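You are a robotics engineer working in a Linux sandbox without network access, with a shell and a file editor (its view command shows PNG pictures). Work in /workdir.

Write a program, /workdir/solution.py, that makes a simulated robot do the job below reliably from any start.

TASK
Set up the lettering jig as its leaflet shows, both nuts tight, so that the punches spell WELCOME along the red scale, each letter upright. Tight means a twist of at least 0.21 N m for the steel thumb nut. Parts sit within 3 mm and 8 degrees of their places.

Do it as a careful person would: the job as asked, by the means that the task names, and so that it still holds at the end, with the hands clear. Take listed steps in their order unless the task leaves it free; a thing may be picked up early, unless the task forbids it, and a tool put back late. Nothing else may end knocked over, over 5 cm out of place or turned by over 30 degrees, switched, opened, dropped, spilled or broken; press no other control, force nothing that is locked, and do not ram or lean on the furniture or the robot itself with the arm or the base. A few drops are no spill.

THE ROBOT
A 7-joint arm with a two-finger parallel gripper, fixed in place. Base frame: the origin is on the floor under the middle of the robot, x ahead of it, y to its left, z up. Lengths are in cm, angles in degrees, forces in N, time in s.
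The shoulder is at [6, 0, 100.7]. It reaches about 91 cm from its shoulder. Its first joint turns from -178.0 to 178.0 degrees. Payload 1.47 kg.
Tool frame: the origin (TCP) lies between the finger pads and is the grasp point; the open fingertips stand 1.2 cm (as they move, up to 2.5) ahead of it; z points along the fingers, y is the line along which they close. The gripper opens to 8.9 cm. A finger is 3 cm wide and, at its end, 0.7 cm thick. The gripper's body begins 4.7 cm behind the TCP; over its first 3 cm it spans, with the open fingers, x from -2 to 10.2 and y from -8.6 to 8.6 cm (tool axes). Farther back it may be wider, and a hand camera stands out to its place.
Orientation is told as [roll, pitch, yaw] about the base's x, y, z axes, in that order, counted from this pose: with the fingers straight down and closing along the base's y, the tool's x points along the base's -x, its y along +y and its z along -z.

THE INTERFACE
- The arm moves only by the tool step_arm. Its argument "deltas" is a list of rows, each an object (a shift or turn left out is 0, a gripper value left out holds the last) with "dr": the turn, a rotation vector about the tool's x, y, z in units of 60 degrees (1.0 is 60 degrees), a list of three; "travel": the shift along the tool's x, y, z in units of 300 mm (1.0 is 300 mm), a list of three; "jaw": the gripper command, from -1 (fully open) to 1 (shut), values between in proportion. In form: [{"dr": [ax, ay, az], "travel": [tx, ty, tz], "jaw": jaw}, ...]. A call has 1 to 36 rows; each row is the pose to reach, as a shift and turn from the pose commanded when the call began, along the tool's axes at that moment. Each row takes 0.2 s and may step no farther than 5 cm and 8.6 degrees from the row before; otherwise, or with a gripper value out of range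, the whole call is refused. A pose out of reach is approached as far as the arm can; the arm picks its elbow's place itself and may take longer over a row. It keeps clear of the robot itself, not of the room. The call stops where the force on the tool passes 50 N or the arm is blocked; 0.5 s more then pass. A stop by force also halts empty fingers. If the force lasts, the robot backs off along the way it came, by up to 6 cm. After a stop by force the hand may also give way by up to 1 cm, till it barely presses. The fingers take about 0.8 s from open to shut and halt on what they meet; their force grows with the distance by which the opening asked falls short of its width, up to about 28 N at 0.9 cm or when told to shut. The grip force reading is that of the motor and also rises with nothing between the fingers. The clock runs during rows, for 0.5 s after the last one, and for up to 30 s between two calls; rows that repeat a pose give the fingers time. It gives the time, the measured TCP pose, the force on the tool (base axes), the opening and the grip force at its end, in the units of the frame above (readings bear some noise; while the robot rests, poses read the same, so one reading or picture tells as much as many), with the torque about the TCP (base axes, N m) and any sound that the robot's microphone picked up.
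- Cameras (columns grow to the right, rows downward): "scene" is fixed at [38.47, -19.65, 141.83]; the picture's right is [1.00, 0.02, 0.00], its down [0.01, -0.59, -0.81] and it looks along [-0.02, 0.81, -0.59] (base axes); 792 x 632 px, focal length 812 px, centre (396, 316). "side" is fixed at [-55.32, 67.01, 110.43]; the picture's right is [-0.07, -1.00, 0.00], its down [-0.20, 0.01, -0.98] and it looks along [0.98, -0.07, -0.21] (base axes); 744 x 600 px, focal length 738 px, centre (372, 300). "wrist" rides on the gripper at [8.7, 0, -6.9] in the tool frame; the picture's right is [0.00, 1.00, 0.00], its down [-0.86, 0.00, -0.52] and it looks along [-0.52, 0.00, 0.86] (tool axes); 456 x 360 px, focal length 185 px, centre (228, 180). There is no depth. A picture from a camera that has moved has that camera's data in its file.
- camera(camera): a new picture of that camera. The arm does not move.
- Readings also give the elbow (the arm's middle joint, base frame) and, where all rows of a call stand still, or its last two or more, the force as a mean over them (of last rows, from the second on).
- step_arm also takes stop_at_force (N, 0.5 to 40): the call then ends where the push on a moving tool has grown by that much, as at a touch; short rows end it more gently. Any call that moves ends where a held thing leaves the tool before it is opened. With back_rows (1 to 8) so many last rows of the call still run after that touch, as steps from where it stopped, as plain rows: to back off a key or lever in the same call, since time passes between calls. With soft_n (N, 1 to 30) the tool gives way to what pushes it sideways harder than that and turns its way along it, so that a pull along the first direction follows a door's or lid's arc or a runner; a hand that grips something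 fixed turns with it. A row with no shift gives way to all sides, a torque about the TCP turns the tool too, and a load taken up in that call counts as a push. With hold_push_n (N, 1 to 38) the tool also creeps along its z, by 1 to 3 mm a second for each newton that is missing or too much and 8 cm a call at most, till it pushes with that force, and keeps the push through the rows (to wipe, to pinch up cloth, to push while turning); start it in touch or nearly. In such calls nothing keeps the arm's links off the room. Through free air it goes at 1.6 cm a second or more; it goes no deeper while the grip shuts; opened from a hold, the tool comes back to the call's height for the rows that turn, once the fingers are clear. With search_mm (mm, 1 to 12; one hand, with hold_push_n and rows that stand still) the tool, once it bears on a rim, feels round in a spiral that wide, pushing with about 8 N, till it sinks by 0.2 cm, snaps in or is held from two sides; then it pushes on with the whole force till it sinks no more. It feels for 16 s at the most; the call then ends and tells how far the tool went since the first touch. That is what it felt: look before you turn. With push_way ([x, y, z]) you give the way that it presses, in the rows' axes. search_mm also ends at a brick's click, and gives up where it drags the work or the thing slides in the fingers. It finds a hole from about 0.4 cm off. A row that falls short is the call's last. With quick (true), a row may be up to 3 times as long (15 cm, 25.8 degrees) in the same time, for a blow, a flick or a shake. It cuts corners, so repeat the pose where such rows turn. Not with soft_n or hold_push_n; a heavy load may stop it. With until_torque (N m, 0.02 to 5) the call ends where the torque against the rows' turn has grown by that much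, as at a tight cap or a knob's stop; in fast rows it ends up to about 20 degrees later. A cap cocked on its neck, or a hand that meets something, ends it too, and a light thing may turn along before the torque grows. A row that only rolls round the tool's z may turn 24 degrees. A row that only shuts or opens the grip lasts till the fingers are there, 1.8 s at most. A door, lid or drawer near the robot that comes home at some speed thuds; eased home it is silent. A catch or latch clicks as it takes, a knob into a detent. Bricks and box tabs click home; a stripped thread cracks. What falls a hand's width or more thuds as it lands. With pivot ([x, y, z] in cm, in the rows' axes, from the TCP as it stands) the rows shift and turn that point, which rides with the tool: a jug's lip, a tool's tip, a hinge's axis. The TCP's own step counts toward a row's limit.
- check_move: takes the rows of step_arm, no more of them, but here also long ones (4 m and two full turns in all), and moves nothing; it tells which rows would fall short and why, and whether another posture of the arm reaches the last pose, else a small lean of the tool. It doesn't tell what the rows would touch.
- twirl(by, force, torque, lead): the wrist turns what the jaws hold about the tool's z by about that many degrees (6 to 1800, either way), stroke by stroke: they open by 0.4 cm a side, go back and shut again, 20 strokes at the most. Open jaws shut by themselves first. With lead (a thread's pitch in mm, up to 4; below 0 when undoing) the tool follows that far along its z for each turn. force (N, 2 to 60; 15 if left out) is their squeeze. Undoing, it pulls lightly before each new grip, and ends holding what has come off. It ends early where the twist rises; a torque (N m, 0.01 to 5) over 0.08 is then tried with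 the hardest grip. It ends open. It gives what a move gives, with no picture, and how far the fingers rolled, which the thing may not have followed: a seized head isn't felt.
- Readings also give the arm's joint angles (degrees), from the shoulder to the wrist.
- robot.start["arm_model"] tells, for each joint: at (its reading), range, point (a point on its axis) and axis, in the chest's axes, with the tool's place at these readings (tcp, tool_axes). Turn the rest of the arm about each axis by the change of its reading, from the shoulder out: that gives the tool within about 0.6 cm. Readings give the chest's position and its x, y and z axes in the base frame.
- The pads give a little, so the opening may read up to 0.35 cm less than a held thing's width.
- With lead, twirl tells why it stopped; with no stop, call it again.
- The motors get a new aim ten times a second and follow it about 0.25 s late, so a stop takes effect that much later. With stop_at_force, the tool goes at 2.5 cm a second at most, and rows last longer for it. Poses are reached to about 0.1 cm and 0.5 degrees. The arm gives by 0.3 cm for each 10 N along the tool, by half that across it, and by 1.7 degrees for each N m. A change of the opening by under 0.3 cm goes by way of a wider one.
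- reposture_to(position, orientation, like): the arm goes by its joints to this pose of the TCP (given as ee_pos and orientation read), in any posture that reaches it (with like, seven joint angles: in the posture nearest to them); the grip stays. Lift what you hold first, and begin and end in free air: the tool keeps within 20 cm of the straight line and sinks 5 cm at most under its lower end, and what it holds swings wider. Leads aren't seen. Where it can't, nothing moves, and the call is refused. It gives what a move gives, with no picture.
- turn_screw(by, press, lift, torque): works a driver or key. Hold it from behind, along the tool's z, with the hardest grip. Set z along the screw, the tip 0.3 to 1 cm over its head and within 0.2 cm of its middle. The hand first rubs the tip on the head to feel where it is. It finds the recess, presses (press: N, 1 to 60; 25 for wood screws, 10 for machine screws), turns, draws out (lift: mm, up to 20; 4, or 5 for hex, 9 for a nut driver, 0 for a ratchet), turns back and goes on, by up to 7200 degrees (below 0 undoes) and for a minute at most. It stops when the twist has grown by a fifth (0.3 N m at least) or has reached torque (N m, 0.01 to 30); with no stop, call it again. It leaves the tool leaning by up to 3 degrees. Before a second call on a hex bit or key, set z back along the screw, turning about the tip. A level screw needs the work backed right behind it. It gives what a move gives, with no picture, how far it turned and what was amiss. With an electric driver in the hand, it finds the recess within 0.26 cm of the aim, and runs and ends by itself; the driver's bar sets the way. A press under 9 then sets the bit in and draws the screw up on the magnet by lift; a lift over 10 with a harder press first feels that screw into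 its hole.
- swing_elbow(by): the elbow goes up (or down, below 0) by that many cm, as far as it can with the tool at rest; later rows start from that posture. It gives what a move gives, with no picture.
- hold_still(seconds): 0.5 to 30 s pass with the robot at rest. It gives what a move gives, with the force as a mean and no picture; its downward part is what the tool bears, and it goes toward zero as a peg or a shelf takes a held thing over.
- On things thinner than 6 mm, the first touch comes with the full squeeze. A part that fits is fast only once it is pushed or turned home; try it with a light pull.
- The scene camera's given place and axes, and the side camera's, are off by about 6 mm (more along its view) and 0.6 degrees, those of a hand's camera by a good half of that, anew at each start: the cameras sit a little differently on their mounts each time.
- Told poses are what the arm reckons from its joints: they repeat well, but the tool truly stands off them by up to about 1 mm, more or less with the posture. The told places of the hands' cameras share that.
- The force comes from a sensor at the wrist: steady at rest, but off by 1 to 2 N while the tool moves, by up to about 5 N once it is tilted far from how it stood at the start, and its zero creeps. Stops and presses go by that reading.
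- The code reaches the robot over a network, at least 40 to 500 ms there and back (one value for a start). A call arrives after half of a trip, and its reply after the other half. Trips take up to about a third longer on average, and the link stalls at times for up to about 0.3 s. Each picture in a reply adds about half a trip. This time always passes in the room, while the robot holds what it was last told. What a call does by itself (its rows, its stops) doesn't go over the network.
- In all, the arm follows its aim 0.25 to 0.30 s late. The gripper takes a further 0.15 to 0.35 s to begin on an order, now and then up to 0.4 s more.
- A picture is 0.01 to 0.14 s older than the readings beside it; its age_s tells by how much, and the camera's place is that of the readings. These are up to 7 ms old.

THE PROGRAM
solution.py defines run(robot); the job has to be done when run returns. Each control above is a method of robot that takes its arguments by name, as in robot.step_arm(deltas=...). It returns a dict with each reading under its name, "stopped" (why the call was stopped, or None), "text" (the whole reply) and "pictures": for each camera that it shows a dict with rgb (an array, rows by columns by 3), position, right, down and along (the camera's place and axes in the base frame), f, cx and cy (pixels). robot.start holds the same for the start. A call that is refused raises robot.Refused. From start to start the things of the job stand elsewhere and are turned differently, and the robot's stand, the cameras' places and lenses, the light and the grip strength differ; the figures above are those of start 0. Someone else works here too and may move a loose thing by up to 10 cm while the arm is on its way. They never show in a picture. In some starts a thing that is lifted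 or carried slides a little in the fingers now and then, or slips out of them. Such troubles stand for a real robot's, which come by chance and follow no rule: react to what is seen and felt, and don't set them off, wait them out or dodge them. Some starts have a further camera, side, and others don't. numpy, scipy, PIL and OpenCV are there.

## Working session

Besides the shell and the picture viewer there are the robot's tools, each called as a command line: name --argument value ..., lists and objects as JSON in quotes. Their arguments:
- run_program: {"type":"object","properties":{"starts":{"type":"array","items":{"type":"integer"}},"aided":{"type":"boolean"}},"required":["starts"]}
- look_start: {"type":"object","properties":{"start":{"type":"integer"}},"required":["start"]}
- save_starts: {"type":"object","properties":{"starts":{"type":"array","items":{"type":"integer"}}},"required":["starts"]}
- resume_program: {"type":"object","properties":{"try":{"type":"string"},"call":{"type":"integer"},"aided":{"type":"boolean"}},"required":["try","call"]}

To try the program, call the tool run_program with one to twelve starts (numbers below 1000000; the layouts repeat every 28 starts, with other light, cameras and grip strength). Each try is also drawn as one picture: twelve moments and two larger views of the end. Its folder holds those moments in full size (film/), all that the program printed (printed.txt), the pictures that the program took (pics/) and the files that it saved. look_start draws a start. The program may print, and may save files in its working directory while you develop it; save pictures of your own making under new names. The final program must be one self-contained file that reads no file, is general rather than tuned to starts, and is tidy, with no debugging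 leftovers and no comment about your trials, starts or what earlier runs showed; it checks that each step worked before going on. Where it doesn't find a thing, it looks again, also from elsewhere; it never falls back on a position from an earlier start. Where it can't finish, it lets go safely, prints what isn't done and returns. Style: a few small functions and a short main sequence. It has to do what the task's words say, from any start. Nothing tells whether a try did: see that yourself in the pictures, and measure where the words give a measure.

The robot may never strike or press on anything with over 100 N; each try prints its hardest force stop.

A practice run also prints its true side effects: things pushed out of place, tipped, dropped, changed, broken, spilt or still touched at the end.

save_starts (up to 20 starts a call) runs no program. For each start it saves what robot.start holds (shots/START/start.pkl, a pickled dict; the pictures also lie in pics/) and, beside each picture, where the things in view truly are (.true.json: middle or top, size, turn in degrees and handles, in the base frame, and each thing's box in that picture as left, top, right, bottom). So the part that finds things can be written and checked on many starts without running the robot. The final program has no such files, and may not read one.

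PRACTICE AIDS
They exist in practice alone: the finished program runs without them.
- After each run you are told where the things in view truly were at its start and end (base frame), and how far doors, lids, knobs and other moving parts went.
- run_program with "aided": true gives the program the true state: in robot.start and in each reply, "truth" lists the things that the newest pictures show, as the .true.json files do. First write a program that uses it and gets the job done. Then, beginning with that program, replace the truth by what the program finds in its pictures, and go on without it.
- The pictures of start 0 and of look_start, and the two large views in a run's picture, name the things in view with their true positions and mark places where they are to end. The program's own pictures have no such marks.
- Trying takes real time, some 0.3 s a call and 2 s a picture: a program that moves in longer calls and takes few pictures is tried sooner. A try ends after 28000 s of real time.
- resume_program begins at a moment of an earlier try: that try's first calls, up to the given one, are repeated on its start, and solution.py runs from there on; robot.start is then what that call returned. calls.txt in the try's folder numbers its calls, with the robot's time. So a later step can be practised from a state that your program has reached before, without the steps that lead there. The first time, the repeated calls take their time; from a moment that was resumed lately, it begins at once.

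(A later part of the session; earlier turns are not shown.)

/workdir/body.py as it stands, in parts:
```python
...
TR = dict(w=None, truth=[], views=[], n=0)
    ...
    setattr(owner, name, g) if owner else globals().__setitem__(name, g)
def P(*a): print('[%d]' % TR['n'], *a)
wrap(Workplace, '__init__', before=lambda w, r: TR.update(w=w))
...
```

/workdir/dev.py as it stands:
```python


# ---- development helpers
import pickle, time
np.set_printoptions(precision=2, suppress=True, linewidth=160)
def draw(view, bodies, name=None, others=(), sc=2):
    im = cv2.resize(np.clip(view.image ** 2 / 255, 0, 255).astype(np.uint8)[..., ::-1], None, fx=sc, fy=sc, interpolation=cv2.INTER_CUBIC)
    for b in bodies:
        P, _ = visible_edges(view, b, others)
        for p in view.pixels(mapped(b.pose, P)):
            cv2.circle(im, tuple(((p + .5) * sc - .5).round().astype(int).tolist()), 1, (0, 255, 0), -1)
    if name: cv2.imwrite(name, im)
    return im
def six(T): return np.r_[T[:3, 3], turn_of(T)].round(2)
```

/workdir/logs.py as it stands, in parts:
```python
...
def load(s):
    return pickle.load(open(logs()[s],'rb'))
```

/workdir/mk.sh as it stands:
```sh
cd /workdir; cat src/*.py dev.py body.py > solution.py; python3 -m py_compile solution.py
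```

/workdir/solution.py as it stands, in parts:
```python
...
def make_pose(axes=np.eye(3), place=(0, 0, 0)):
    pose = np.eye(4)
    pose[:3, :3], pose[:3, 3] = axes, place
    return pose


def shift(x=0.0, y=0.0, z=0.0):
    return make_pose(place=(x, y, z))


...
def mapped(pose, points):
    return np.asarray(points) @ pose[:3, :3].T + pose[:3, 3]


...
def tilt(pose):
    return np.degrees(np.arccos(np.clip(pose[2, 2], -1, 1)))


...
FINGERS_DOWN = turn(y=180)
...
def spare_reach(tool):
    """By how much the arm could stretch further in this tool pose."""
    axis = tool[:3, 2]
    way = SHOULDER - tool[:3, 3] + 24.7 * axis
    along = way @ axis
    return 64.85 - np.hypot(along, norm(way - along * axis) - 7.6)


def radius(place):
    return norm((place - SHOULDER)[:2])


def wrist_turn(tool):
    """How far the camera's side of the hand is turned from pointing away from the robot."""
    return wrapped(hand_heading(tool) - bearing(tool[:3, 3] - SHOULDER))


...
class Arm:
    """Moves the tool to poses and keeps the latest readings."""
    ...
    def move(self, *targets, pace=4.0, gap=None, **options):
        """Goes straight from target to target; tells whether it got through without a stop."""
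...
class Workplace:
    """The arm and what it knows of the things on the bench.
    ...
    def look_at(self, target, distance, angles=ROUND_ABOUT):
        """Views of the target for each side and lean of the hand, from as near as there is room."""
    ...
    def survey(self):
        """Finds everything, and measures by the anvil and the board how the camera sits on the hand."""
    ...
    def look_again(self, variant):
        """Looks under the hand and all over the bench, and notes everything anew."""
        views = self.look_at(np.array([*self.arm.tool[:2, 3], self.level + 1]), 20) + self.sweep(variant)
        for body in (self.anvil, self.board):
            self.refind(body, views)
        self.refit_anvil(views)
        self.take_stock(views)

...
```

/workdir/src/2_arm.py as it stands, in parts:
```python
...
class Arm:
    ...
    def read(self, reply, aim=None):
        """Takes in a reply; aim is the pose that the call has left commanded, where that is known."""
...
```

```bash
        start, Refused = robot.start, robot.Refused
        def __getattr__(s, k):
            def f(**a):
                TR['n'] += 1
                r = getattr(robot, k)(**a)
                if k == 'camera': TR['truth'] = r.get('truth', []); TR['views'].append((TR['n'], r['pictures']['wrist'], r['finger_gap'], TR['truth']))
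                if k == 'twirl': P('  twirl', r['stopped'], r['ee_pos'], r['torque'])
                if k == 'step_arm' and r['stopped'] and 'stop_at_force' not in a and 'search_mm' not in a: P('  STOP', r['stopped'], r['ee_pos'], r['ft_force'])
                return r
            return f
    t0 = time.time()
    try: _run(R())
    finally:
        w = TR['w']; P('real %.0f cpu %.0f pictures %d' % (time.time() - t0, time.process_time(), len(TR['views'])))
        pickle.dump((TR['views'], w.arm.lens_error, w.home, w.board and w.board.pose), open('log.pkl', 'wb'))
EOF
sh mk.sh; cat > t15.py <<'EOF'
from close import *
for s,w,SV,G,T in closes(int(__import__('sys').argv[1])):
    t0=time.time(); w.failures=[]; w.home=w.anvil.pose; w.take_stock(SV); print(s,''.join(b.shape.letter or '-' for b in w.loose[:9]),len(w.loose)-9,'%.0fs'%(time.time()-t0),'studs',[round(radius(mapped(w.anvil.pose,(u,0,0))),1) for u in STUDS])
    r=max(radius(mapped(w.anvil.pose,(u,0,0))) for u in STUDS)
    w.anvil.pose=w.anvil.pose@shift(0,-max(0,r-70.4)*1.2,0)
    for part in STACK+NUTS+WORD:
        b=next((b for b in w.loose if b.shape is part.shape),None)
        if b is None: print('  missing',part.shape.name); continue
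        b.pose=settled(b,w.things(b)); t0=time.time()
        g=best_grip(b,[w.anvil.pose@part.pose@f for f in b.shape.turns],w.things(b),[])
        if not g or g.cost>1 or time.time()-t0>5: print('  ',b.shape.name,mapped(inv(w.board.pose),b.place).round(1),'tilt %.0f'%tilt(b.pose),g and 'cost %.2f %s open %.1f lean %.0f hold %s'%(g.cost,g.direct,g.opening,180-tilt(g.tool),six(inv(g.tool)@g.pose)[:3]),'%.1fs'%(time.time()-t0))
        w.loose.remove(b); w.mounted.append(part)
EOF
timeout 550 python3 t15.py 0
```

```text
46 -CEELM-OW 6 10s studs [np.float64(77.0), np.float64(69.3)]
   punch E [-8.8  7.   4. ] tilt 0 cost 1.16 True open 2.6 lean 15 hold [-0.6  -0.    4.74] 0.2s
   punch L [0. 7. 4.] tilt 0 cost 1.16 True open 2.6 lean 15 hold [-0.6   0.    4.74] 0.2s
   punch C [-13.2   7.    4. ] tilt 0 cost 1.16 True open 2.6 lean 15 hold [-0.6   0.    4.74] 0.2s
   punch O [13.2  7.   4. ] tilt 0 cost 1.16 True open 2.6 lean 15 hold [-0.6   0.    4.74] 0.2s
   punch M [4.4 7.  4. ] tilt 0 cost 1.16 True open 2.6 lean 15 hold [-0.6   0.    4.74] 0.2s
   punch E [-4.4  7.   4. ] tilt 0 cost 1.15 True open 2.6 lean 15 hold [-0.6   0.    4.74] 0.2s
47 -CEELM-OW 6 10s studs [np.float64(79.6), np.float64(70.9)]
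   door plate [-8.1 -6.6  1.6] tilt 0 None 1.1s
   punch C [-13.2   7.    4. ] tilt 0 cost 1.00 True open 2.6 lean 15 hold [0.2  0.   4.74] 0.3s
   punch O [13.2  7.   4. ] tilt 0 cost 1.16 True open 2.6 lean 15 hold [-0.6  -0.    4.74] 0.3s
48 -CEELM-OW 6 10s studs [np.float64(71.6), np.float64(61.8)]
49 -CEELM-OW 6 10s studs [np.float64(67.6), np.float64(57.2)]
50 -CEELM-OW 6 11s studs [np.float64(75.5), np.float64(66.3)]
   guide bar [-7.4  3.2  1.8] tilt 23 cost 7.21 False open 3.3 lean 22 hold [-1.75 -0.    2.75] 0.4s
51 -CEELM-OW 6 11s studs [np.float64(65.8), np.float64(58.2)]
52 -CEELM-OW 6 10s studs [np.float64(75.6), np.float64(66.4)]
   door plate [-8.1 -6.6  1.5] tilt 5 None 1.0s
53 -CEELM-OW 6 10s studs [np.float64(75.5), np.float64(66.3)]
   guide bar [14.7  1.9  1.7] tilt 17 cost 7.31 False open 3.3 lean 28 hold [-1.75  0.    2.75] 0.7s
   thumb nut [0.8 1.  1. ] tilt 0 cost 1.26 True open 4.1 lean 15 hold [-0.71  0.    2.18] 4.6s
54 -CEELM-OW 6 11s studs [np.float64(64.5), np.float64(55.1)]
   thumb nut [ 17.  -10.1   0.8] tilt 49 cost 1.39 True open 4.1 lean 34 hold [-0.09  0.    2.18] 1.3s
55 -CEELM-OW 6 10s studs [np.float64(68.5), np.float64(59.8)]
   spacer [  9.6 -11.3   0.7] tilt 89 cost 4.50 True open 3.6 lean 47 hold [0.84 0.   2.76] 1.1s
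   thumb nut [16.7  0.5  1. ] tilt 0 cost 1.22 True open 3.3 lean 0 hold [0.   0.   2.17] 4.6s
57 -CEELM-OW 6 11s studs [np.float64(63.3), np.float64(57.2)]
   spacer [-2.2 12.1  0.8] tilt 35 cost 1.10 True open 3.6 lean 20 hold [-0.92  0.    2.1 ] 1.2s
   thumb nut [16.5  1.3  1. ] tilt 0 cost 1.20 True open 3.3 lean 0 hold [0.   0.   2.17] 4.5s
   thumb nut [ 17.5 -10.1   0.8] tilt 42 cost 1.36 True open 4.1 lean 27 hold [-0.09 -0.    2.18] 1.3s
60 -CEELM-OW 6 12s studs [np.float64(72.6), np.float64(64.4)]
   thumb nut [ 12.6 -10.1   0.9] tilt 48 cost 1.43 True open 4.1 lean 33 hold [-0.09  0.    2.18] 1.0s
```

run_program --starts '[21,20]' --aided true

```text
start 21: the program crashed; ended at 4 s after 2 calls; force stops 0; side effects: none; picture: runs/024_start21/film.png
truly, at the start (base frame, cm): blank door plate middle [29.7, 34.6, 75.9], turned -42.0 degrees; blue guide bar middle [34.1, 39.5, 76.6], turned -42.0 degrees; black spacer middle [59.4, 30.9, 75.1], turned 54.0 degrees; black spacer middle [46.1, 28.6, 75.5], turned 22.0 degrees; green letter punch middle [34.9, 48.2, 78.4], turned -42.0 degrees; red letter punch middle [38.2, 45.3, 78.4], turned -42.0 degrees; red letter punch middle [41.5, 42.4, 78.4], turned -42.0 degrees; yellow letter punch middle [44.7, 39.5, 78.4], turned -42.0 degrees; purple letter punch middle [48.0, 36.5, 78.4], turned -42.0 degrees; orange letter punch middle [54.6, 30.7, 78.4], turned -42.0 degrees; blue letter punch middle [57.9, 27.8, 78.4], turned -42.0 degrees; steel thumb nut middle [51.3, 19.4, 75.4], turned -12.0 degrees; steel thumb nut middle [34.9, 20.4, 74.6], turned -60.0 degrees; punch board middle [40.1, 34.2, 75.5], turned -42.0 degrees; pink letter punch middle [51.3, 33.6, 78.4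], turned -42.0 degrees; white letter punch middle [31.6, 51.1, 78.4], turned -42.0 degrees
truly, at the end (base frame, cm): blank door plate middle [29.7, 34.6, 75.9], turned -42.0 degrees; blue guide bar middle [34.1, 39.5, 76.6], turned -42.0 degrees; black spacer middle [59.4, 30.9, 75.1], turned 54.0 degrees; black spacer middle [46.1, 28.6, 75.5], turned 22.0 degrees; green letter punch middle [34.9, 48.2, 78.4], turned -42.0 degrees; red letter punch middle [38.2, 45.3, 78.4], turned -42.0 degrees; red letter punch middle [41.5, 42.4, 78.4], turned -42.0 degrees; yellow letter punch middle [44.7, 39.5, 78.4], turned -42.0 degrees; purple letter punch middle [48.0, 36.5, 78.4], turned -42.0 degrees; orange letter punch middle [54.6, 30.7, 78.4], turned -42.0 degrees; blue letter punch middle [57.9, 27.8, 78.4], turned -42.0 degrees; steel thumb nut middle [51.3, 19.4, 75.4], turned -12.0 degrees; steel thumb nut middle [34.9, 20.4, 74.6], turned -60.0 degrees; pink letter punch middle [51.3, 33.6, 78.4], turned -42.0 degrees; bag of polishing chalk middle [61.7, 38.1, 74.7]; punch board middle [40.1, 34.2, 75.5], turned -42.0 degrees
[2] real 4 cpu 0 pictures 0
Traceback (most recent call last):
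  File "solution.py", line 1304, in run
    try: _run(R())
         ~~~~^^^^^
  File "solution.py", line 1229, in run
    persist(work, steps[0][1])
    ~~~~~~~^^^^^^^^^^^^^^^^^^^
  File "solution.py", line 1204, in persist
    return step()
  File "solution.py", line 1265, in g
    r = f(*a, **k)
  File "solution.py", line 878, in survey
    self.anvil = self.find_anvil()
                 ~~~~~~~~~~~~~~~^^
  File "solution.py", line 841, in find_anvil
    views.append(self.arm.look())
                 ~~~~~~~~~~~~~^^
  File "solution.py", line 363, in look
    view = View(self.robot.camera(camera="wrist")["pictures"]["wrist"], self)
                ~~~~~~~~~~~~~~~~~^^^^^^^^^^^^^^^^
  File "solution.py", line 1298, in f
    if k == 'camera': TR['truth'] = r.get('truth', []); TR['views'].append((TR['n'], r['pictures']['wrist'], r['finger_gap'], TR['truth']))
                                                                                                             ~^^^^^^^^^^^^^^
KeyError: 'finger_gap'

start 20: the program crashed; ended at 4 s after 2 calls; force stops 0; side effects: none; picture: runs/024_start20/film.png
truly, at the start (base frame, cm): blank door plate middle [33.3, 38.7, 75.9], turned -42.0 degrees; blue guide bar middle [37.7, 43.6, 76.6], turned -42.0 degrees; black spacer middle [47.4, 34.0, 75.5], turned 31.0 degrees; black spacer middle [33.1, 28.9, 74.7], turned -129.0 degrees; green letter punch middle [38.5, 52.2, 78.4], turned -42.0 degrees; red letter punch middle [41.8, 49.3, 78.4], turned -42.0 degrees; red letter punch middle [45.1, 46.3, 78.4], turned -42.0 degrees; yellow letter punch middle [48.3, 43.4, 78.4], turned -42.0 degrees; purple letter punch middle [51.6, 40.4, 78.4], turned -42.0 degrees; orange letter punch middle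 [58.1, 34.5, 78.4], turned -42.0 degrees; blue letter punch middle [61.4, 31.6, 78.4], turned -42.0 degrees; steel thumb nut middle [25.3, 36.9, 74.6], turned 165.0 degrees; steel thumb nut middle [51.0, 19.6, 75.4], turned -156.0 degrees; pink letter punch middle [54.9, 37.5, 78.4], turned -42.0 degrees; punch board middle [43.6, 38.2, 75.5], turned -42.0 degrees
truly, at the end (base frame, cm): blank door plate middle [33.3, 38.7, 75.9], turned -42.0 degrees; blue guide bar middle [37.7, 43.6, 76.6], turned -42.0 degrees; black spacer middle [47.4, 34.0, 75.5], turned 31.0 degrees; black spacer middle [33.1, 28.9, 74.7], turned -129.0 degrees; green letter punch middle [38.5, 52.2, 78.4], turned -42.0 degrees; red letter punch middle [41.8, 49.3, 78.4], turned -42.0 degrees; red letter punch middle [45.1, 46.3, 78.4], turned -42.0 degrees; yellow letter punch middle [48.3, 43.4, 78.4], turned -42.0 degrees; purple letter punch middle [51.6, 40.4, 78.4], turned -42.0 degrees; orange letter punch middle [58.1, 34.5, 78.4], turned -42.0 degrees; blue letter punch middle [61.4, 31.6, 78.4], turned -42.0 degrees; steel thumb nut middle [25.3, 36.9, 74.6], turned 165.0 degrees; steel thumb nut middle [51.0, 19.6, 75.4], turned -156.0 degrees; pink letter punch middle [54.9, 37.5, 78.4], turned -42.0 degrees; bag of polishing chalk middle [65.3, 41.6, 74.7]; punch board middle [43.6, 38.2, 75.5], turned -42.0 degrees
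[2] real 4 cpu 0 pictures 0
Traceback (most recent call last):
  File "solution.py", line 1304, in run
    try: _run(R())
         ~~~~^^^^^
  File "solution.py", line 1229, in run
    persist(work, steps[0][1])
    ~~~~~~~^^^^^^^^^^^^^^^^^^^
  File "solution.py", line 1204, in persist
    return step()
  File "solution.py", line 1265, in g
    r = f(*a, **k)
  File "solution.py", line 878, in survey
    self.anvil = self.find_anvil()
                 ~~~~~~~~~~~~~~~^^
  File "solution.py", line 841, in find_anvil
    views.append(self.arm.look())
                 ~~~~~~~~~~~~~^^
  File "solution.py", line 363, in look
    view = View(self.robot.camera(camera="wrist")["pictures"]["wrist"], self)
                ~~~~~~~~~~~~~~~~~^^^^^^^^^^^^^^^^
  File "solution.py", line 1298, in f
    if k == 'camera': TR['truth'] = r.get('truth', []); TR['views'].append((TR['n'], r['pictures']['wrist'], r['finger_gap'], TR['truth']))
                                                                                                             ~^^^^^^^^^^^^^^
KeyError: 'finger_gap'
```

```bash
cd /workdir && python3 - <<'EOF'
s=open('body.py').read()
s=s.replace("r['finger_gap'], TR['truth']","TR['w'].arm.gap, TR['truth']")
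s=s.replace("def P(*a): print('[%d]' % TR['n'], *a)","def P(*a): _print('[%d]' % TR['n'], *a, file=open('trace.txt', 'a'))\n_print = print\ndef print(*a): P('>>>', *a); _print('[%d]' % TR['n'], *a)")
open('body.py','w').write(s)
EOF
sh mk.sh
```

```text
(no output)
```

run_program --starts '[21]' --aided true

```text
start 21: the program ran to its end; ended at 197 s after 89 calls; force stops 0; side effects: none; picture: runs/025_start21/film.png
truly, at the start (base frame, cm): blank door plate middle [29.7, 34.6, 75.9], turned -42.0 degrees; blue guide bar middle [34.1, 39.5, 76.6], turned -42.0 degrees; black spacer middle [59.4, 30.9, 75.1], turned 54.0 degrees; black spacer middle [46.1, 28.6, 75.5], turned 22.0 degrees; green letter punch middle [34.9, 48.2, 78.4], turned -42.0 degrees; red letter punch middle [38.2, 45.3, 78.4], turned -42.0 degrees; red letter punch middle [41.5, 42.4, 78.4], turned -42.0 degrees; yellow letter punch middle [44.7, 39.5, 78.4], turned -42.0 degrees; purple letter punch middle [48.0, 36.5, 78.4], turned -42.0 degrees; orange letter punch middle [54.6, 30.7, 78.4], turned -42.0 degrees; blue letter punch middle [57.9, 27.8, 78.4], turned -42.0 degrees; steel thumb nut middle [51.3, 19.4, 75.4], turned -12.0 degrees; steel thumb nut middle [34.9, 20.4, 74.6], turned -60.0 degrees; punch board middle [40.1, 34.2, 75.5], turned -42.0 degrees; pink letter punch middle [51.3, 33.6, 78.4], turned -42.0 degrees; white letter punch middle [31.6, 51.1, 78.4], turned -42.0 degrees
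truly, at the end (base frame, cm): blank door plate middle [17.7, 60.8, 75.9], turned -45.0 degrees; blue guide bar middle [34.1, 39.5, 76.6], turned -42.0 degrees; black spacer middle [59.4, 30.9, 75.1], turned 54.0 degrees; black spacer middle [46.1, 28.6, 75.5], turned 22.0 degrees; green letter punch middle [34.9, 48.2, 78.4], turned -42.0 degrees; red letter punch middle [38.2, 45.3, 78.4], turned -42.0 degrees; red letter punch middle [41.5, 42.4, 78.4], turned -42.0 degrees; yellow letter punch middle [44.7, 39.5, 78.4], turned -42.0 degrees; purple letter punch middle [48.0, 36.5, 78.4], turned -42.0 degrees; orange letter punch middle [54.6, 30.7, 78.4], turned -42.0 degrees; blue letter punch middle [57.9, 27.8, 78.4], turned -42.0 degrees; steel thumb nut middle [51.3, 19.4, 75.4], turned -12.0 degrees; steel thumb nut middle [34.9, 20.4, 74.6], turned -60.0 degrees; white letter punch middle [31.6, 51.1, 78.4], turned -42.0 degrees; jig anvil middle [17.7, 60.8, 77.3], turned -45.0 degrees; jig leaflet middle [31.1, 74.9, 87.9], turned -45.0 degrees
[55] Trouble: the fingers did not get hold.
[84] Trouble: the arm stopped on its way: it fell short of its aim.
[85] Trouble: the arm stopped on its way: it fell short of its aim.
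[86] Trouble: the arm stopped on its way: it fell short of its aim.
[87] Trouble: the arm stopped on its way: it fell short of its aim.
[88] Trouble: the arm stopped on its way: it fell short of its aim.
[88] Not done, as it was tried six times: set the door plate; set the spacer; set the spacer; set the guide bar; set the thumb nut; set the thumb nut; tighten a thumb nut; tighten a thumb nut; tighten a thumb nut; set the punch W; set the punch E; set the punch L; set the punch C; set the punch O; set the punch M; set the punch E; put the anvil back
```

```bash
cd /workdir && cat runs/025_start21/trace.txt; tail -22 runs/025_start21/calls.txt | cut -c1-250
```

```text
[26] stock -CEELM-OW [('ate', -8.0, -6.6, 1.7, 2), ('bar', -8.0, -0.0, 2.2, 1), ('cer', 8.1, -0.2, 1.1, 1), ('nut', 5.2, -13.8, 0.4, 3), ('cer', 16.6, 10.2, 0.8, 33), ('nut', 18.0, -3.7, 1.2, 8)]
[26] survey lens [ 0.23 -0.09 -0.67 -0.2   0.13 -0.05] anvil [ 17.55  60.89  74.86  -0.    -0.   -44.94] board [ 40.05  34.27  74.35   0.02   0.01 -41.5 ]
[32] inspect door plate True [-8.1 -6.6  1.6] ratings 0.83 0.83 1 err[-0.06  0.06 -0.  ] tilt 0/0 
[32] grip door plate cost 0.17 direct True open 5.0 lean 0 wrist 83 spare 30.4 hold [-0.    0.    2.22] cpu 0
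[36]   closed gap 3.6 off [-0.03  0.   -0.  ] F [0.6 0.1 0. ] hover [0.91]
[39]   load [-0.03  0.01  0.05  0.    0.19 -0.  ] err[-0.12  0.11 -0.04] tilt 0/0
[39]   anvil 1 [-0.03 -0.01 -0.84] share 0.63 err[-0.17  0.11 -0.04] tilt 0/0
[42]     search [-0.06 -0.07 -4.53] z 82.81 stopped in row 3: it sank and bears again, or is held from two sides; 
[43]   lower True drop 0.16 [-0.1   0.08  0.19 -0.01  2.19  0.99] F [-0.7  0.5 -1.9]
[50]   anvil 3 [0.05 0.01 0.74] share 0.69 err[-0.13  0.08 -0.04] tilt 0/0
[50] inspect door plate True [-34.4   4.9   1.6] ratings 0.89 0.89 1 err[-0.17  0.07  0.09] tilt 5/0 in anvil [   0.06   -0.1     1.13   -0.35    8.12 -179.7 ]
[50] grip door plate cost 1.34 direct True open 5.0 lean 5 wrist 56 spare 12.6 hold [-0.    0.    2.47] cpu 0
[55] >>> Trouble: the fingers did not get hold.
[79] refind anvil [-0.04  0.03  0.    0.    0.01 -0.03] [np.float64(67.8), np.float64(57.3)] 
[79] refind punch board [34.7  -2.97 -0.52  0.    0.01  3.43] [np.float64(48.7), np.float64(49.7)] err[-0.08  0.08 -1.15] tilt 0/0
[79]   anvil 12 [ 0. -0. -0.] share 0.68 
[79] stock -CEELM-OW [('ate', -34.4, 5.1, 1.6, 5), ('bar', -8.1, 0.0, 2.2, 1), ('cer', 8.2, -0.2, 1.1, 2), ('nut', 18.1, -3.7, 1.2, 1), ('nut', 5.3, -13.9, 0.4, 8), ('cer', 16.5, 10.3, 1.0, 35)]
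[84] >>> Trouble: the arm stopped on its way: it fell short of its aim.
[85] >>> Trouble: the arm stopped on its way: it fell short of its aim.
[86] >>> Trouble: the arm stopped on its way: it fell short of its aim.
[87] >>> Trouble: the arm stopped on its way: it fell short of its aim.
[88] >>> Trouble: the arm stopped on its way: it fell short of its aim.
[88] >>> Not done, as it was tried six times: set the door plate; set the spacer; set the spacer; set the guide bar; set the thumb nut; set the thumb nut; tighten a thumb nut; tighten a thumb nut; tighten a thumb nut; set the punch W; set the punch E; set the punch L; set the punch C; set the punch O; set the punch M; set the punch E; put the anvil back
[89] real 287 cpu 34 pictures 36
68 143.7 s step_arm
69 143.8 s camera
70 147.0 s step_arm
71 147.1 s camera
72 149.9 s step_arm
73 150.0 s camera
74 152.8 s step_arm
75 152.9 s camera
76 156.6 s step_arm
77 156.7 s camera
78 159.9 s step_arm
79 160.0 s camera
80 179.2 s step_arm
81 179.3 s camera
82 183.2 s step_arm
83 183.3 s camera
84 188.3 s step_arm
85 189.6 s step_arm
86 190.9 s step_arm
87 192.3 s step_arm
88 193.6 s step_arm
89 196.7 s step_arm
```

```bash
cd /workdir; for d in runs/023_* runs/025*; do echo $d $(stat -c %y $d/solution.py | cut -c12-19) $(stat -c %y $d/log.pkl | cut -c12-19) $(stat -c %y $d/film.png | cut -c12-19) $(ls -t $d/pics/*.png | tail -1 | xargs stat -c %y | cut -c12-19) $(tail -1 $d/calls.txt) $(ls $d/pics/*.png | wc -l); done; ls -l --time-style=full-iso runs/025_start21/pics/*.png | awk '{print $7,$9}' | cut -c1-8,19- | sed 's/runs.*pics.//' | tr '\n' ' '; head -60 runs/025_start21/calls.txt | tr '\n' ';'
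```

```text
runs/023_start46 12:08:48 12:11:02 00:00:00 00:00:00 50 114.1 s camera 28
runs/023_start47 12:08:08 12:10:10 00:00:00 00:00:00 50 90.5 s camera 28
runs/023_start48 12:09:24 12:11:35 00:00:00 00:00:00 50 107.2 s camera 28
runs/023_start49 12:08:07 12:10:22 00:00:00 00:00:00 50 102.6 s camera 28
runs/023_start50 12:08:08 12:10:08 00:00:00 00:00:00 50 86.2 s camera 28
runs/023_start51 12:09:25 12:11:29 00:00:00 00:00:00 50 100.9 s camera 28
runs/023_start52 12:09:25 12:11:19 00:00:00 00:00:00 50 88.9 s camera 28
runs/023_start53 12:08:49 12:10:48 00:00:00 00:00:00 50 86.8 s camera 28
runs/023_start54 12:08:39 12:10:43 00:00:00 00:00:00 50 98.5 s camera 28
runs/023_start55 12:09:19 12:11:14 00:00:00 00:00:00 50 90.7 s camera 28
runs/023_start57 12:08:49 12:10:55 00:00:00 00:00:00 50 103.3 s camera 28
runs/023_start60 12:08:02 12:10:10 00:00:00 00:00:00 50 94.0 s camera 28
runs/025_start21 12:43:20 12:48:08 00:00:00 00:00:00 89 196.7 s step_arm 39
00:00:00 000_scene.png 00:00:00 000_side.png 00:00:00 000_wrist.png 00:00:00 002_wrist.png 00:00:00 005_wrist.png 00:00:00 008_wrist.png 00:00:00 010_wrist.png 00:00:00 013_wrist.png 00:00:00 015_wrist.png 00:00:00 018_wrist.png 00:00:00 020_wrist.png 00:00:00 023_wrist.png 00:00:00 025_wrist.png 00:00:00 028_wrist.png 00:00:00 030_wrist.png 00:00:00 033_wrist.png 00:00:00 036_wrist.png 00:00:00 038_wrist.png 00:00:00 041_wrist.png 00:00:00 043_wrist.png 00:00:00 050_wrist.png 00:00:00 058_wrist.png 00:00:00 061_wrist.png 00:00:00 064_wrist.png 00:00:00 067_wrist.png 00:00:00 073_wrist.png 00:00:00 075_wrist.png 00:00:00 078_wrist.png 00:00:00 080_wrist.png 00:00:00 082_wrist.png 00:00:00 085_wrist.png 00:00:00 087_wrist.png 00:00:00 090_wrist.png 00:00:00 092_wrist.png 00:00:00 094_wrist.png 00:00:00 097_wrist.png 00:00:00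 099_wrist.png 00:00:00 102_wrist.png 00:00:00 104_wrist.png 1 3.4 s reposture_to;2 3.5 s camera;3 5.0 s reposture_to;4 5.1 s camera;5 12.0 s step_arm;6 12.2 s camera;7 14.7 s step_arm;8 14.8 s camera;9 20.1 s step_arm;10 20.3 s camera;11 24.1 s step_arm;12 24.2 s camera;13 28.3 s step_arm;14 28.4 s camera;15 32.4 s step_arm;16 32.5 s camera;17 35.7 s step_arm;18 35.8 s camera;19 38.4 s step_arm;20 38.5 s camera;21 41.0 s step_arm;22 41.2 s camera;23 44.6 s step_arm;24 44.7 s camera;25 47.9 s step_arm;26 48.0 s camera;27 61.3 s step_arm;28 61.4 s camera;29 65.0 s step_arm;30 65.1 s camera;31 68.7 s step_arm;32 68.8 s camera;33 71.5 s step_arm;34 71.6 s camera;35 74.2 s step_arm;36 75.8 s step_arm;37 77.7 s step_arm;38 81.5 s step_arm;39 81.6 s camera;40 83.8 s step_arm;41 86.1 s step_arm;42 94.0 s step_arm;43 95.1 s step_arm;44 96.6 s step_arm;45 98.9 s step_arm;46 99.0 s camera;47 102.8 s step_arm;48 103.0 s camera;49 106.8 s step_arm;50 107.0 s camera;51 113.0 s step_arm;52 113.1 s camera;53 115.6 s step_arm;54 117.5 s step_arm;55 119.3 s step_arm;56 121.4 s step_arm;57 121.5 s camera;58 125.4 s step_arm;59 125.5 s camera;60 129.4 s step_arm;
```

```bash
cd /workdir && cp body.py trace_body.py && cat > dbg.py <<'EOF'
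def run(robot):
    a=Arm(robot); print(a.joints, robot.start.get('elbow'), six(a.tool), wrist_turn(a.tool), spare_reach(a.tool), 180-tilt(a.tool)); print(robot.start['text'])
    print([(j['range']) for j in robot.start['arm_model']['joints']] if 'arm_model' in robot.start else None)
    a.move(shift(z=3)@a.aim); print(a.text)
EOF
cat src/*.py dev.py dbg.py > solution.py; python3 -c "
import pickle
s=pickle.load(open('shots/0/start.pkl','rb')); print(s['arm_model'])"
```

```text
{'at': [77.65, 5.11, 0.71, 98.07, -0.11, 76.83, -101.54], 'range': [[-175.0, 175.0], [-116.0, 118.0], [-175.0, 175.0], [-3.0, 181.0], [-175.0, 175.0], [-95.0, 178.0], [-175.0, 175.0]], 'point': [[6.0, 0.0, 0.0], [6.0, 0.0, 0.0], [6.56, 2.55, 29.18], [7.61, 7.67, 28.72], [14.7, 42.06, 28.46], [14.7, 42.06, 28.46], [16.24, 49.5, 18.76]], 'axis': [[0.0, 0.0, 1.0], [-0.9769, 0.2138, 0.0], [0.019, 0.0869, 0.996], [-0.9794, 0.2018, 0.0011], [0.1962, 0.9537, -0.2279], [-0.9795, 0.2014, -0.0008], [0.0008, -0.0003, -1.0]], 'slides': [False, False, False, False, False, False, False], 'tcp': [16.25, 49.5, 3.78], 'tool_axes': [[-1.0, 0.0013, -0.0008], [0.0013, 1.0, -0.0003], [0.0008, -0.0003, -1.0]]}
```

resume_program --try "025_start21" --call 84

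```text
start 21: the program crashed; ended at 188 s after 0 calls; force stops 0; side effects: none; picture: runs/026_start21/film.png
truly, at the start (base frame, cm): blank door plate middle [29.7, 34.6, 75.9], turned -42.0 degrees; blue guide bar middle [34.1, 39.5, 76.6], turned -42.0 degrees; black spacer middle [59.4, 30.9, 75.1], turned 54.0 degrees; black spacer middle [46.1, 28.6, 75.5], turned 22.0 degrees; green letter punch middle [34.9, 48.2, 78.4], turned -42.0 degrees; red letter punch middle [38.2, 45.3, 78.4], turned -42.0 degrees; red letter punch middle [41.5, 42.4, 78.4], turned -42.0 degrees; yellow letter punch middle [44.7, 39.5, 78.4], turned -42.0 degrees; purple letter punch middle [48.0, 36.5, 78.4], turned -42.0 degrees; orange letter punch middle [54.6, 30.7, 78.4], turned -42.0 degrees; blue letter punch middle [57.9, 27.8, 78.4], turned -42.0 degrees; steel thumb nut middle [51.3, 19.4, 75.4], turned -12.0 degrees; steel thumb nut middle [34.9, 20.4, 74.6], turned -60.0 degrees; punch board middle [40.1, 34.2, 75.5], turned -42.0 degrees; pink letter punch middle [51.3, 33.6, 78.4], turned -42.0 degrees; white letter punch middle [31.6, 51.1, 78.4], turned -42.0 degrees
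truly, at the end (base frame, cm): blank door plate middle [17.7, 60.8, 75.9], turned -45.0 degrees; blue guide bar middle [34.1, 39.5, 76.6], turned -42.0 degrees; black spacer middle [59.4, 30.9, 75.1], turned 54.0 degrees; black spacer middle [46.1, 28.6, 75.5], turned 22.0 degrees; green letter punch middle [34.9, 48.2, 78.4], turned -42.0 degrees; red letter punch middle [38.2, 45.3, 78.4], turned -42.0 degrees; red letter punch middle [41.5, 42.4, 78.4], turned -42.0 degrees; yellow letter punch middle [44.7, 39.5, 78.4], turned -42.0 degrees; purple letter punch middle [48.0, 36.5, 78.4], turned -42.0 degrees; orange letter punch middle [54.6, 30.7, 78.4], turned -42.0 degrees; blue letter punch middle [57.9, 27.8, 78.4], turned -42.0 degrees; steel thumb nut middle [51.3, 19.4, 75.4], turned -12.0 degrees; steel thumb nut middle [34.9, 20.4, 74.6], turned -60.0 degrees; jig anvil middle [17.7, 60.8, 77.3], turned -45.0 degrees; white letter punch middle [31.6, 51.1, 78.4], turned -42.0 degrees; jig leaflet middle [31.1, 74.9, 87.9], turned -45.0 degrees
[-93.8, -77.5, 102.5, 28.2, -100.2, -92.5, 110.5] [13.0, 28.4, 105.9] [  18.63   57.21   86.44  -75.31 -156.44   -4.94] 51.02453199322841 14.836164423642366 7.102801915188564
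t: 188.3
ee_pos: [18.63, 57.21, 86.44]
orientation: [0.2, 7.1, -51.4]
ft_force: [0.2, 0.0, 0.4]
torque: [0.0, 0.02, 0.0]
finger_gap: 5.04
finger_force: 0.0
joint angles: [-93.8, -77.5, 102.5, 28.2, -100.2, -92.5, 110.5]
elbow: [13.0, 28.4, 105.9]
out of reach, approached as far as the arm can: row 11 (row 11: joint 6 at its end (1 is at the shoulder); short by 0.5 cm and 4.0 degrees)
joints allow a turn about the tool's z of: [70.0, -290.0]
chest position: [-0.0, 0.01, 100.71]
chest axes: [[1.0, 0.0, 0.0], [0.0, 1.0, 0.0], [0.0, 0.0, 1.0]]
Traceback (most recent call last):
  File "solution.py", line 1251, in run
    print([(j['range']) for j in robot.start['arm_model']['joints']] if 'arm_model' in robot.start else None)
                                 ~~~~~~~~~~~~~~~~~~~~~~~~^^^^^^^^^^
KeyError: 'joints'
```

```bash
cd /workdir && python3 - <<'EOF'
s=open('body.py').read()
s=s.replace("                if k == 'twirl':","                if k != 'camera': t = make_pose(Rotation.from_euler('xyz', r['orientation'], degrees=True).as_matrix(), r['ee_pos']) @ FINGERS_DOWN; _print(TR['n'], r['t'], k[:4], len(a.get('deltas', ())), np.round(r['joint angles']).astype(int), 'r %.0f z %.0f lean %.0f wrist %.0f spare %.1f' % (radius(t[:3, 3]), t[2, 3], 180 - tilt(t), wrist_turn(t), spare_reach(t)), [l[:150] for l in r['text'].split('\\n') if 'out of reach' in l] or '', file=open('joints.txt', 'a'))\n                if k == 'twirl':")
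open('body.py','w').write(s)
s=open('trace_body.py').read()
EOF
cat > dbg.py <<'EOF'
def _run(robot):
    w=Workplace(robot); w.survey()
    try:
        w.look_at(mapped(w.board.pose,(-8,-6.6,1.6)),19); w.look_at(w.anvil.place,19); w.look_again(1)
    except Trouble as t: print(t)
EOF
cat src/*.py dev.py body.py dbg.py > solution.py
```

```text
(no output)
```

run_program --starts '[21]'

```text
start 21: the program ran to its end; ended at 122 s after 62 calls; force stops 0; side effects: none; picture: runs/027_start21/film.png
truly, at the start (base frame, cm): blank door plate middle [29.7, 34.6, 75.9], turned -42.0 degrees; blue guide bar middle [34.1, 39.5, 76.6], turned -42.0 degrees; black spacer middle [59.4, 30.9, 75.1], turned 54.0 degrees; black spacer middle [46.1, 28.6, 75.5], turned 22.0 degrees; green letter punch middle [34.9, 48.2, 78.4], turned -42.0 degrees; red letter punch middle [38.2, 45.3, 78.4], turned -42.0 degrees; red letter punch middle [41.5, 42.4, 78.4], turned -42.0 degrees; yellow letter punch middle [44.7, 39.5, 78.4], turned -42.0 degrees; purple letter punch middle [48.0, 36.5, 78.4], turned -42.0 degrees; orange letter punch middle [54.6, 30.7, 78.4], turned -42.0 degrees; blue letter punch middle [57.9, 27.8, 78.4], turned -42.0 degrees; steel thumb nut middle [51.3, 19.4, 75.4], turned -12.0 degrees; steel thumb nut middle [34.9, 20.4, 74.6], turned -60.0 degrees; punch board middle [40.1, 34.2, 75.5], turned -42.0 degrees; pink letter punch middle [51.3, 33.6, 78.4], turned -42.0 degrees; white letter punch middle [31.6, 51.1, 78.4], turned -42.0 degrees
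truly, at the end (base frame, cm): blank door plate middle [29.7, 34.6, 75.9], turned -42.0 degrees; blue guide bar middle [34.1, 39.5, 76.6], turned -42.0 degrees; black spacer middle [59.4, 30.9, 75.1], turned 54.0 degrees; black spacer middle [46.1, 28.6, 75.5], turned 22.0 degrees; green letter punch middle [34.9, 48.2, 78.4], turned -42.0 degrees; red letter punch middle [38.2, 45.3, 78.4], turned -42.0 degrees; red letter punch middle [41.5, 42.4, 78.4], turned -42.0 degrees; yellow letter punch middle [44.7, 39.5, 78.4], turned -42.0 degrees; purple letter punch middle [48.0, 36.5, 78.4], turned -42.0 degrees; orange letter punch middle [54.6, 30.7, 78.4], turned -42.0 degrees; blue letter punch middle [57.9, 27.8, 78.4], turned -42.0 degrees; steel thumb nut middle [51.3, 19.4, 75.4], turned -12.0 degrees; steel thumb nut middle [34.9, 20.4, 74.6], turned -60.0 degrees; punch board middle [40.1, 34.2, 75.5], turned -42.0 degrees; pink letter punch middle [51.3, 33.6, 78.4], turned -42.0 degrees; white letter punch middle [31.6, 51.1, 78.4], turned -42.0 degrees
```

```bash
cd /workdir && cat runs/027_start21/joints.txt; tail -1 runs/027_start21/trace.txt
```

```text
1 3.4 repo 0 [ 33   3   2 101   0  54   0] r 58 z 109 lean 22 wrist -0 spare 14.3 
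3 5.7 repo 0 [ 44   3  14 101  -1  54   0] r 58 z 109 lean 22 wrist 0 spare 14.3 
5 13.2 step 11 [ 45 -32  11 145   9  45  -7] r 40 z 102 lean 22 wrist 0 spare 33.2 
7 15.9 step 9 [ 32 -34   5 146   4  46  -3] r 39 z 102 lean 22 wrist 0 spare 33.6 
9 21.2 step 21 [ 68  36  17  81 -16  67 -61] r 62 z 89 lean 5 wrist 71 spare 8.1 
11 25.1 step 15 [ 73  10  12 145  20 -11 -18] r 52 z 85 lean 35 wrist 0 spare 33.6 
13 29.1 step 15 [111  44 -48  79  38  74  50] r 62 z 89 lean 5 wrist -71 spare 8.1 
15 33.2 step 16 [118 -32 -58 152 -40  45  30] r 36 z 87 lean 8 wrist 0 spare 38.0 
17 36.8 step 12 [102  37 -55  98  33  63  31] r 57 z 88 lean 0 wrist -52 spare 14.0 
19 39.5 step 9 [ 98  18 -54 126  28  31 -20] r 53 z 87 lean 15 wrist -0 spare 24.6 
21 42.1 step 9 [ 65  35 -43  94  26  62 -68] r 59 z 88 lean 0 wrist 52 spare 12.3 
23 45.6 step 13 [ 59 -22 -53 156   8  27 -52] r 37 z 86 lean 23 wrist 37 spare 38.9 
25 49.1 step 12 [ 32 -20  24 156 -11  36  50] r 35 z 87 lean 16 wrist -36 spare 38.8 
27 61.3 step 8 [ 32  -2  24 136   8  48  65] r 41 z 88 lean 5 wrist -73 spare 28.6 
29 65.0 step 14 [ 42 -18  15 157   8  30  -6] r 36 z 86 lean 11 wrist 0 spare 39.2 
31 68.7 step 14 [ 46  -2   9 135  -6  49 -68] r 41 z 88 lean 5 wrist 73 spare 28.5 
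33 72.7 step 15 [ 66  35  17  86 -16  63 -62] r 61 z 86 lean 5 wrist 72 spare 9.5 
35 76.6 step 15 [ 70  17  14 143  23 -15 -21] r 53 z 82 lean 35 wrist 0 spare 32.4 
37 80.6 step 15 [116  46 -51  84  41  71  48] r 61 z 86 lean 5 wrist -72 spare 9.6 
39 82.2 step 4 [118  43 -51  86  39  71  48] r 60 z 87 lean 5 wrist -72 spare 10.1 
41 86.4 step 15 [ 70  13  18 145  28 -14 -25] r 52 z 83 lean 35 wrist -0 spare 33.6 
43 90.3 step 15 [ 67  34  18  87 -16  64 -61] r 60 z 87 lean 5 wrist 72 spare 9.9 
45 92.4 step 6 [ 63  35  16  81 -15  68 -62] r 62 z 90 lean 5 wrist 71 spare 8.1 
47 96.3 step 15 [ 74   8   4 146  17  -9 -14] r 52 z 86 lean 35 wrist -0 spare 33.7 
49 100.4 step 15 [106  43 -48  79  36  75  50] r 62 z 90 lean 5 wrist -71 spare 8.0 
51 104.7 step 17 [105 -38 -69 154 -30  34 -16] r 37 z 87 lean 20 wrist 32 spare 38.4 
53 108.4 step 12 [ 94  40 -55  92  35  66   4] r 59 z 89 lean 0 wrist -25 spare 12.0 
55 111.3 step 10 [ 80  26 -49 112  41  44 -59] r 57 z 87 lean 15 wrist 29 spare 19.6 
57 114.2 step 10 [ 54  45 -41  76  30  70 -94] r 64 z 88 lean 0 wrist 78 spare 7.0 
59 117.9 step 14 [  45    4  -49  140   57   47 -124] r 43 z 84 lean 35 wrist 68 spare 32.7 
61 121.1 step 12 [ 24 -19  14 156   4  29   3] r 37 z 88 lean 13 wrist -5 spare 38.6 
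[62] real 188 cpu 26 pictures 31
```

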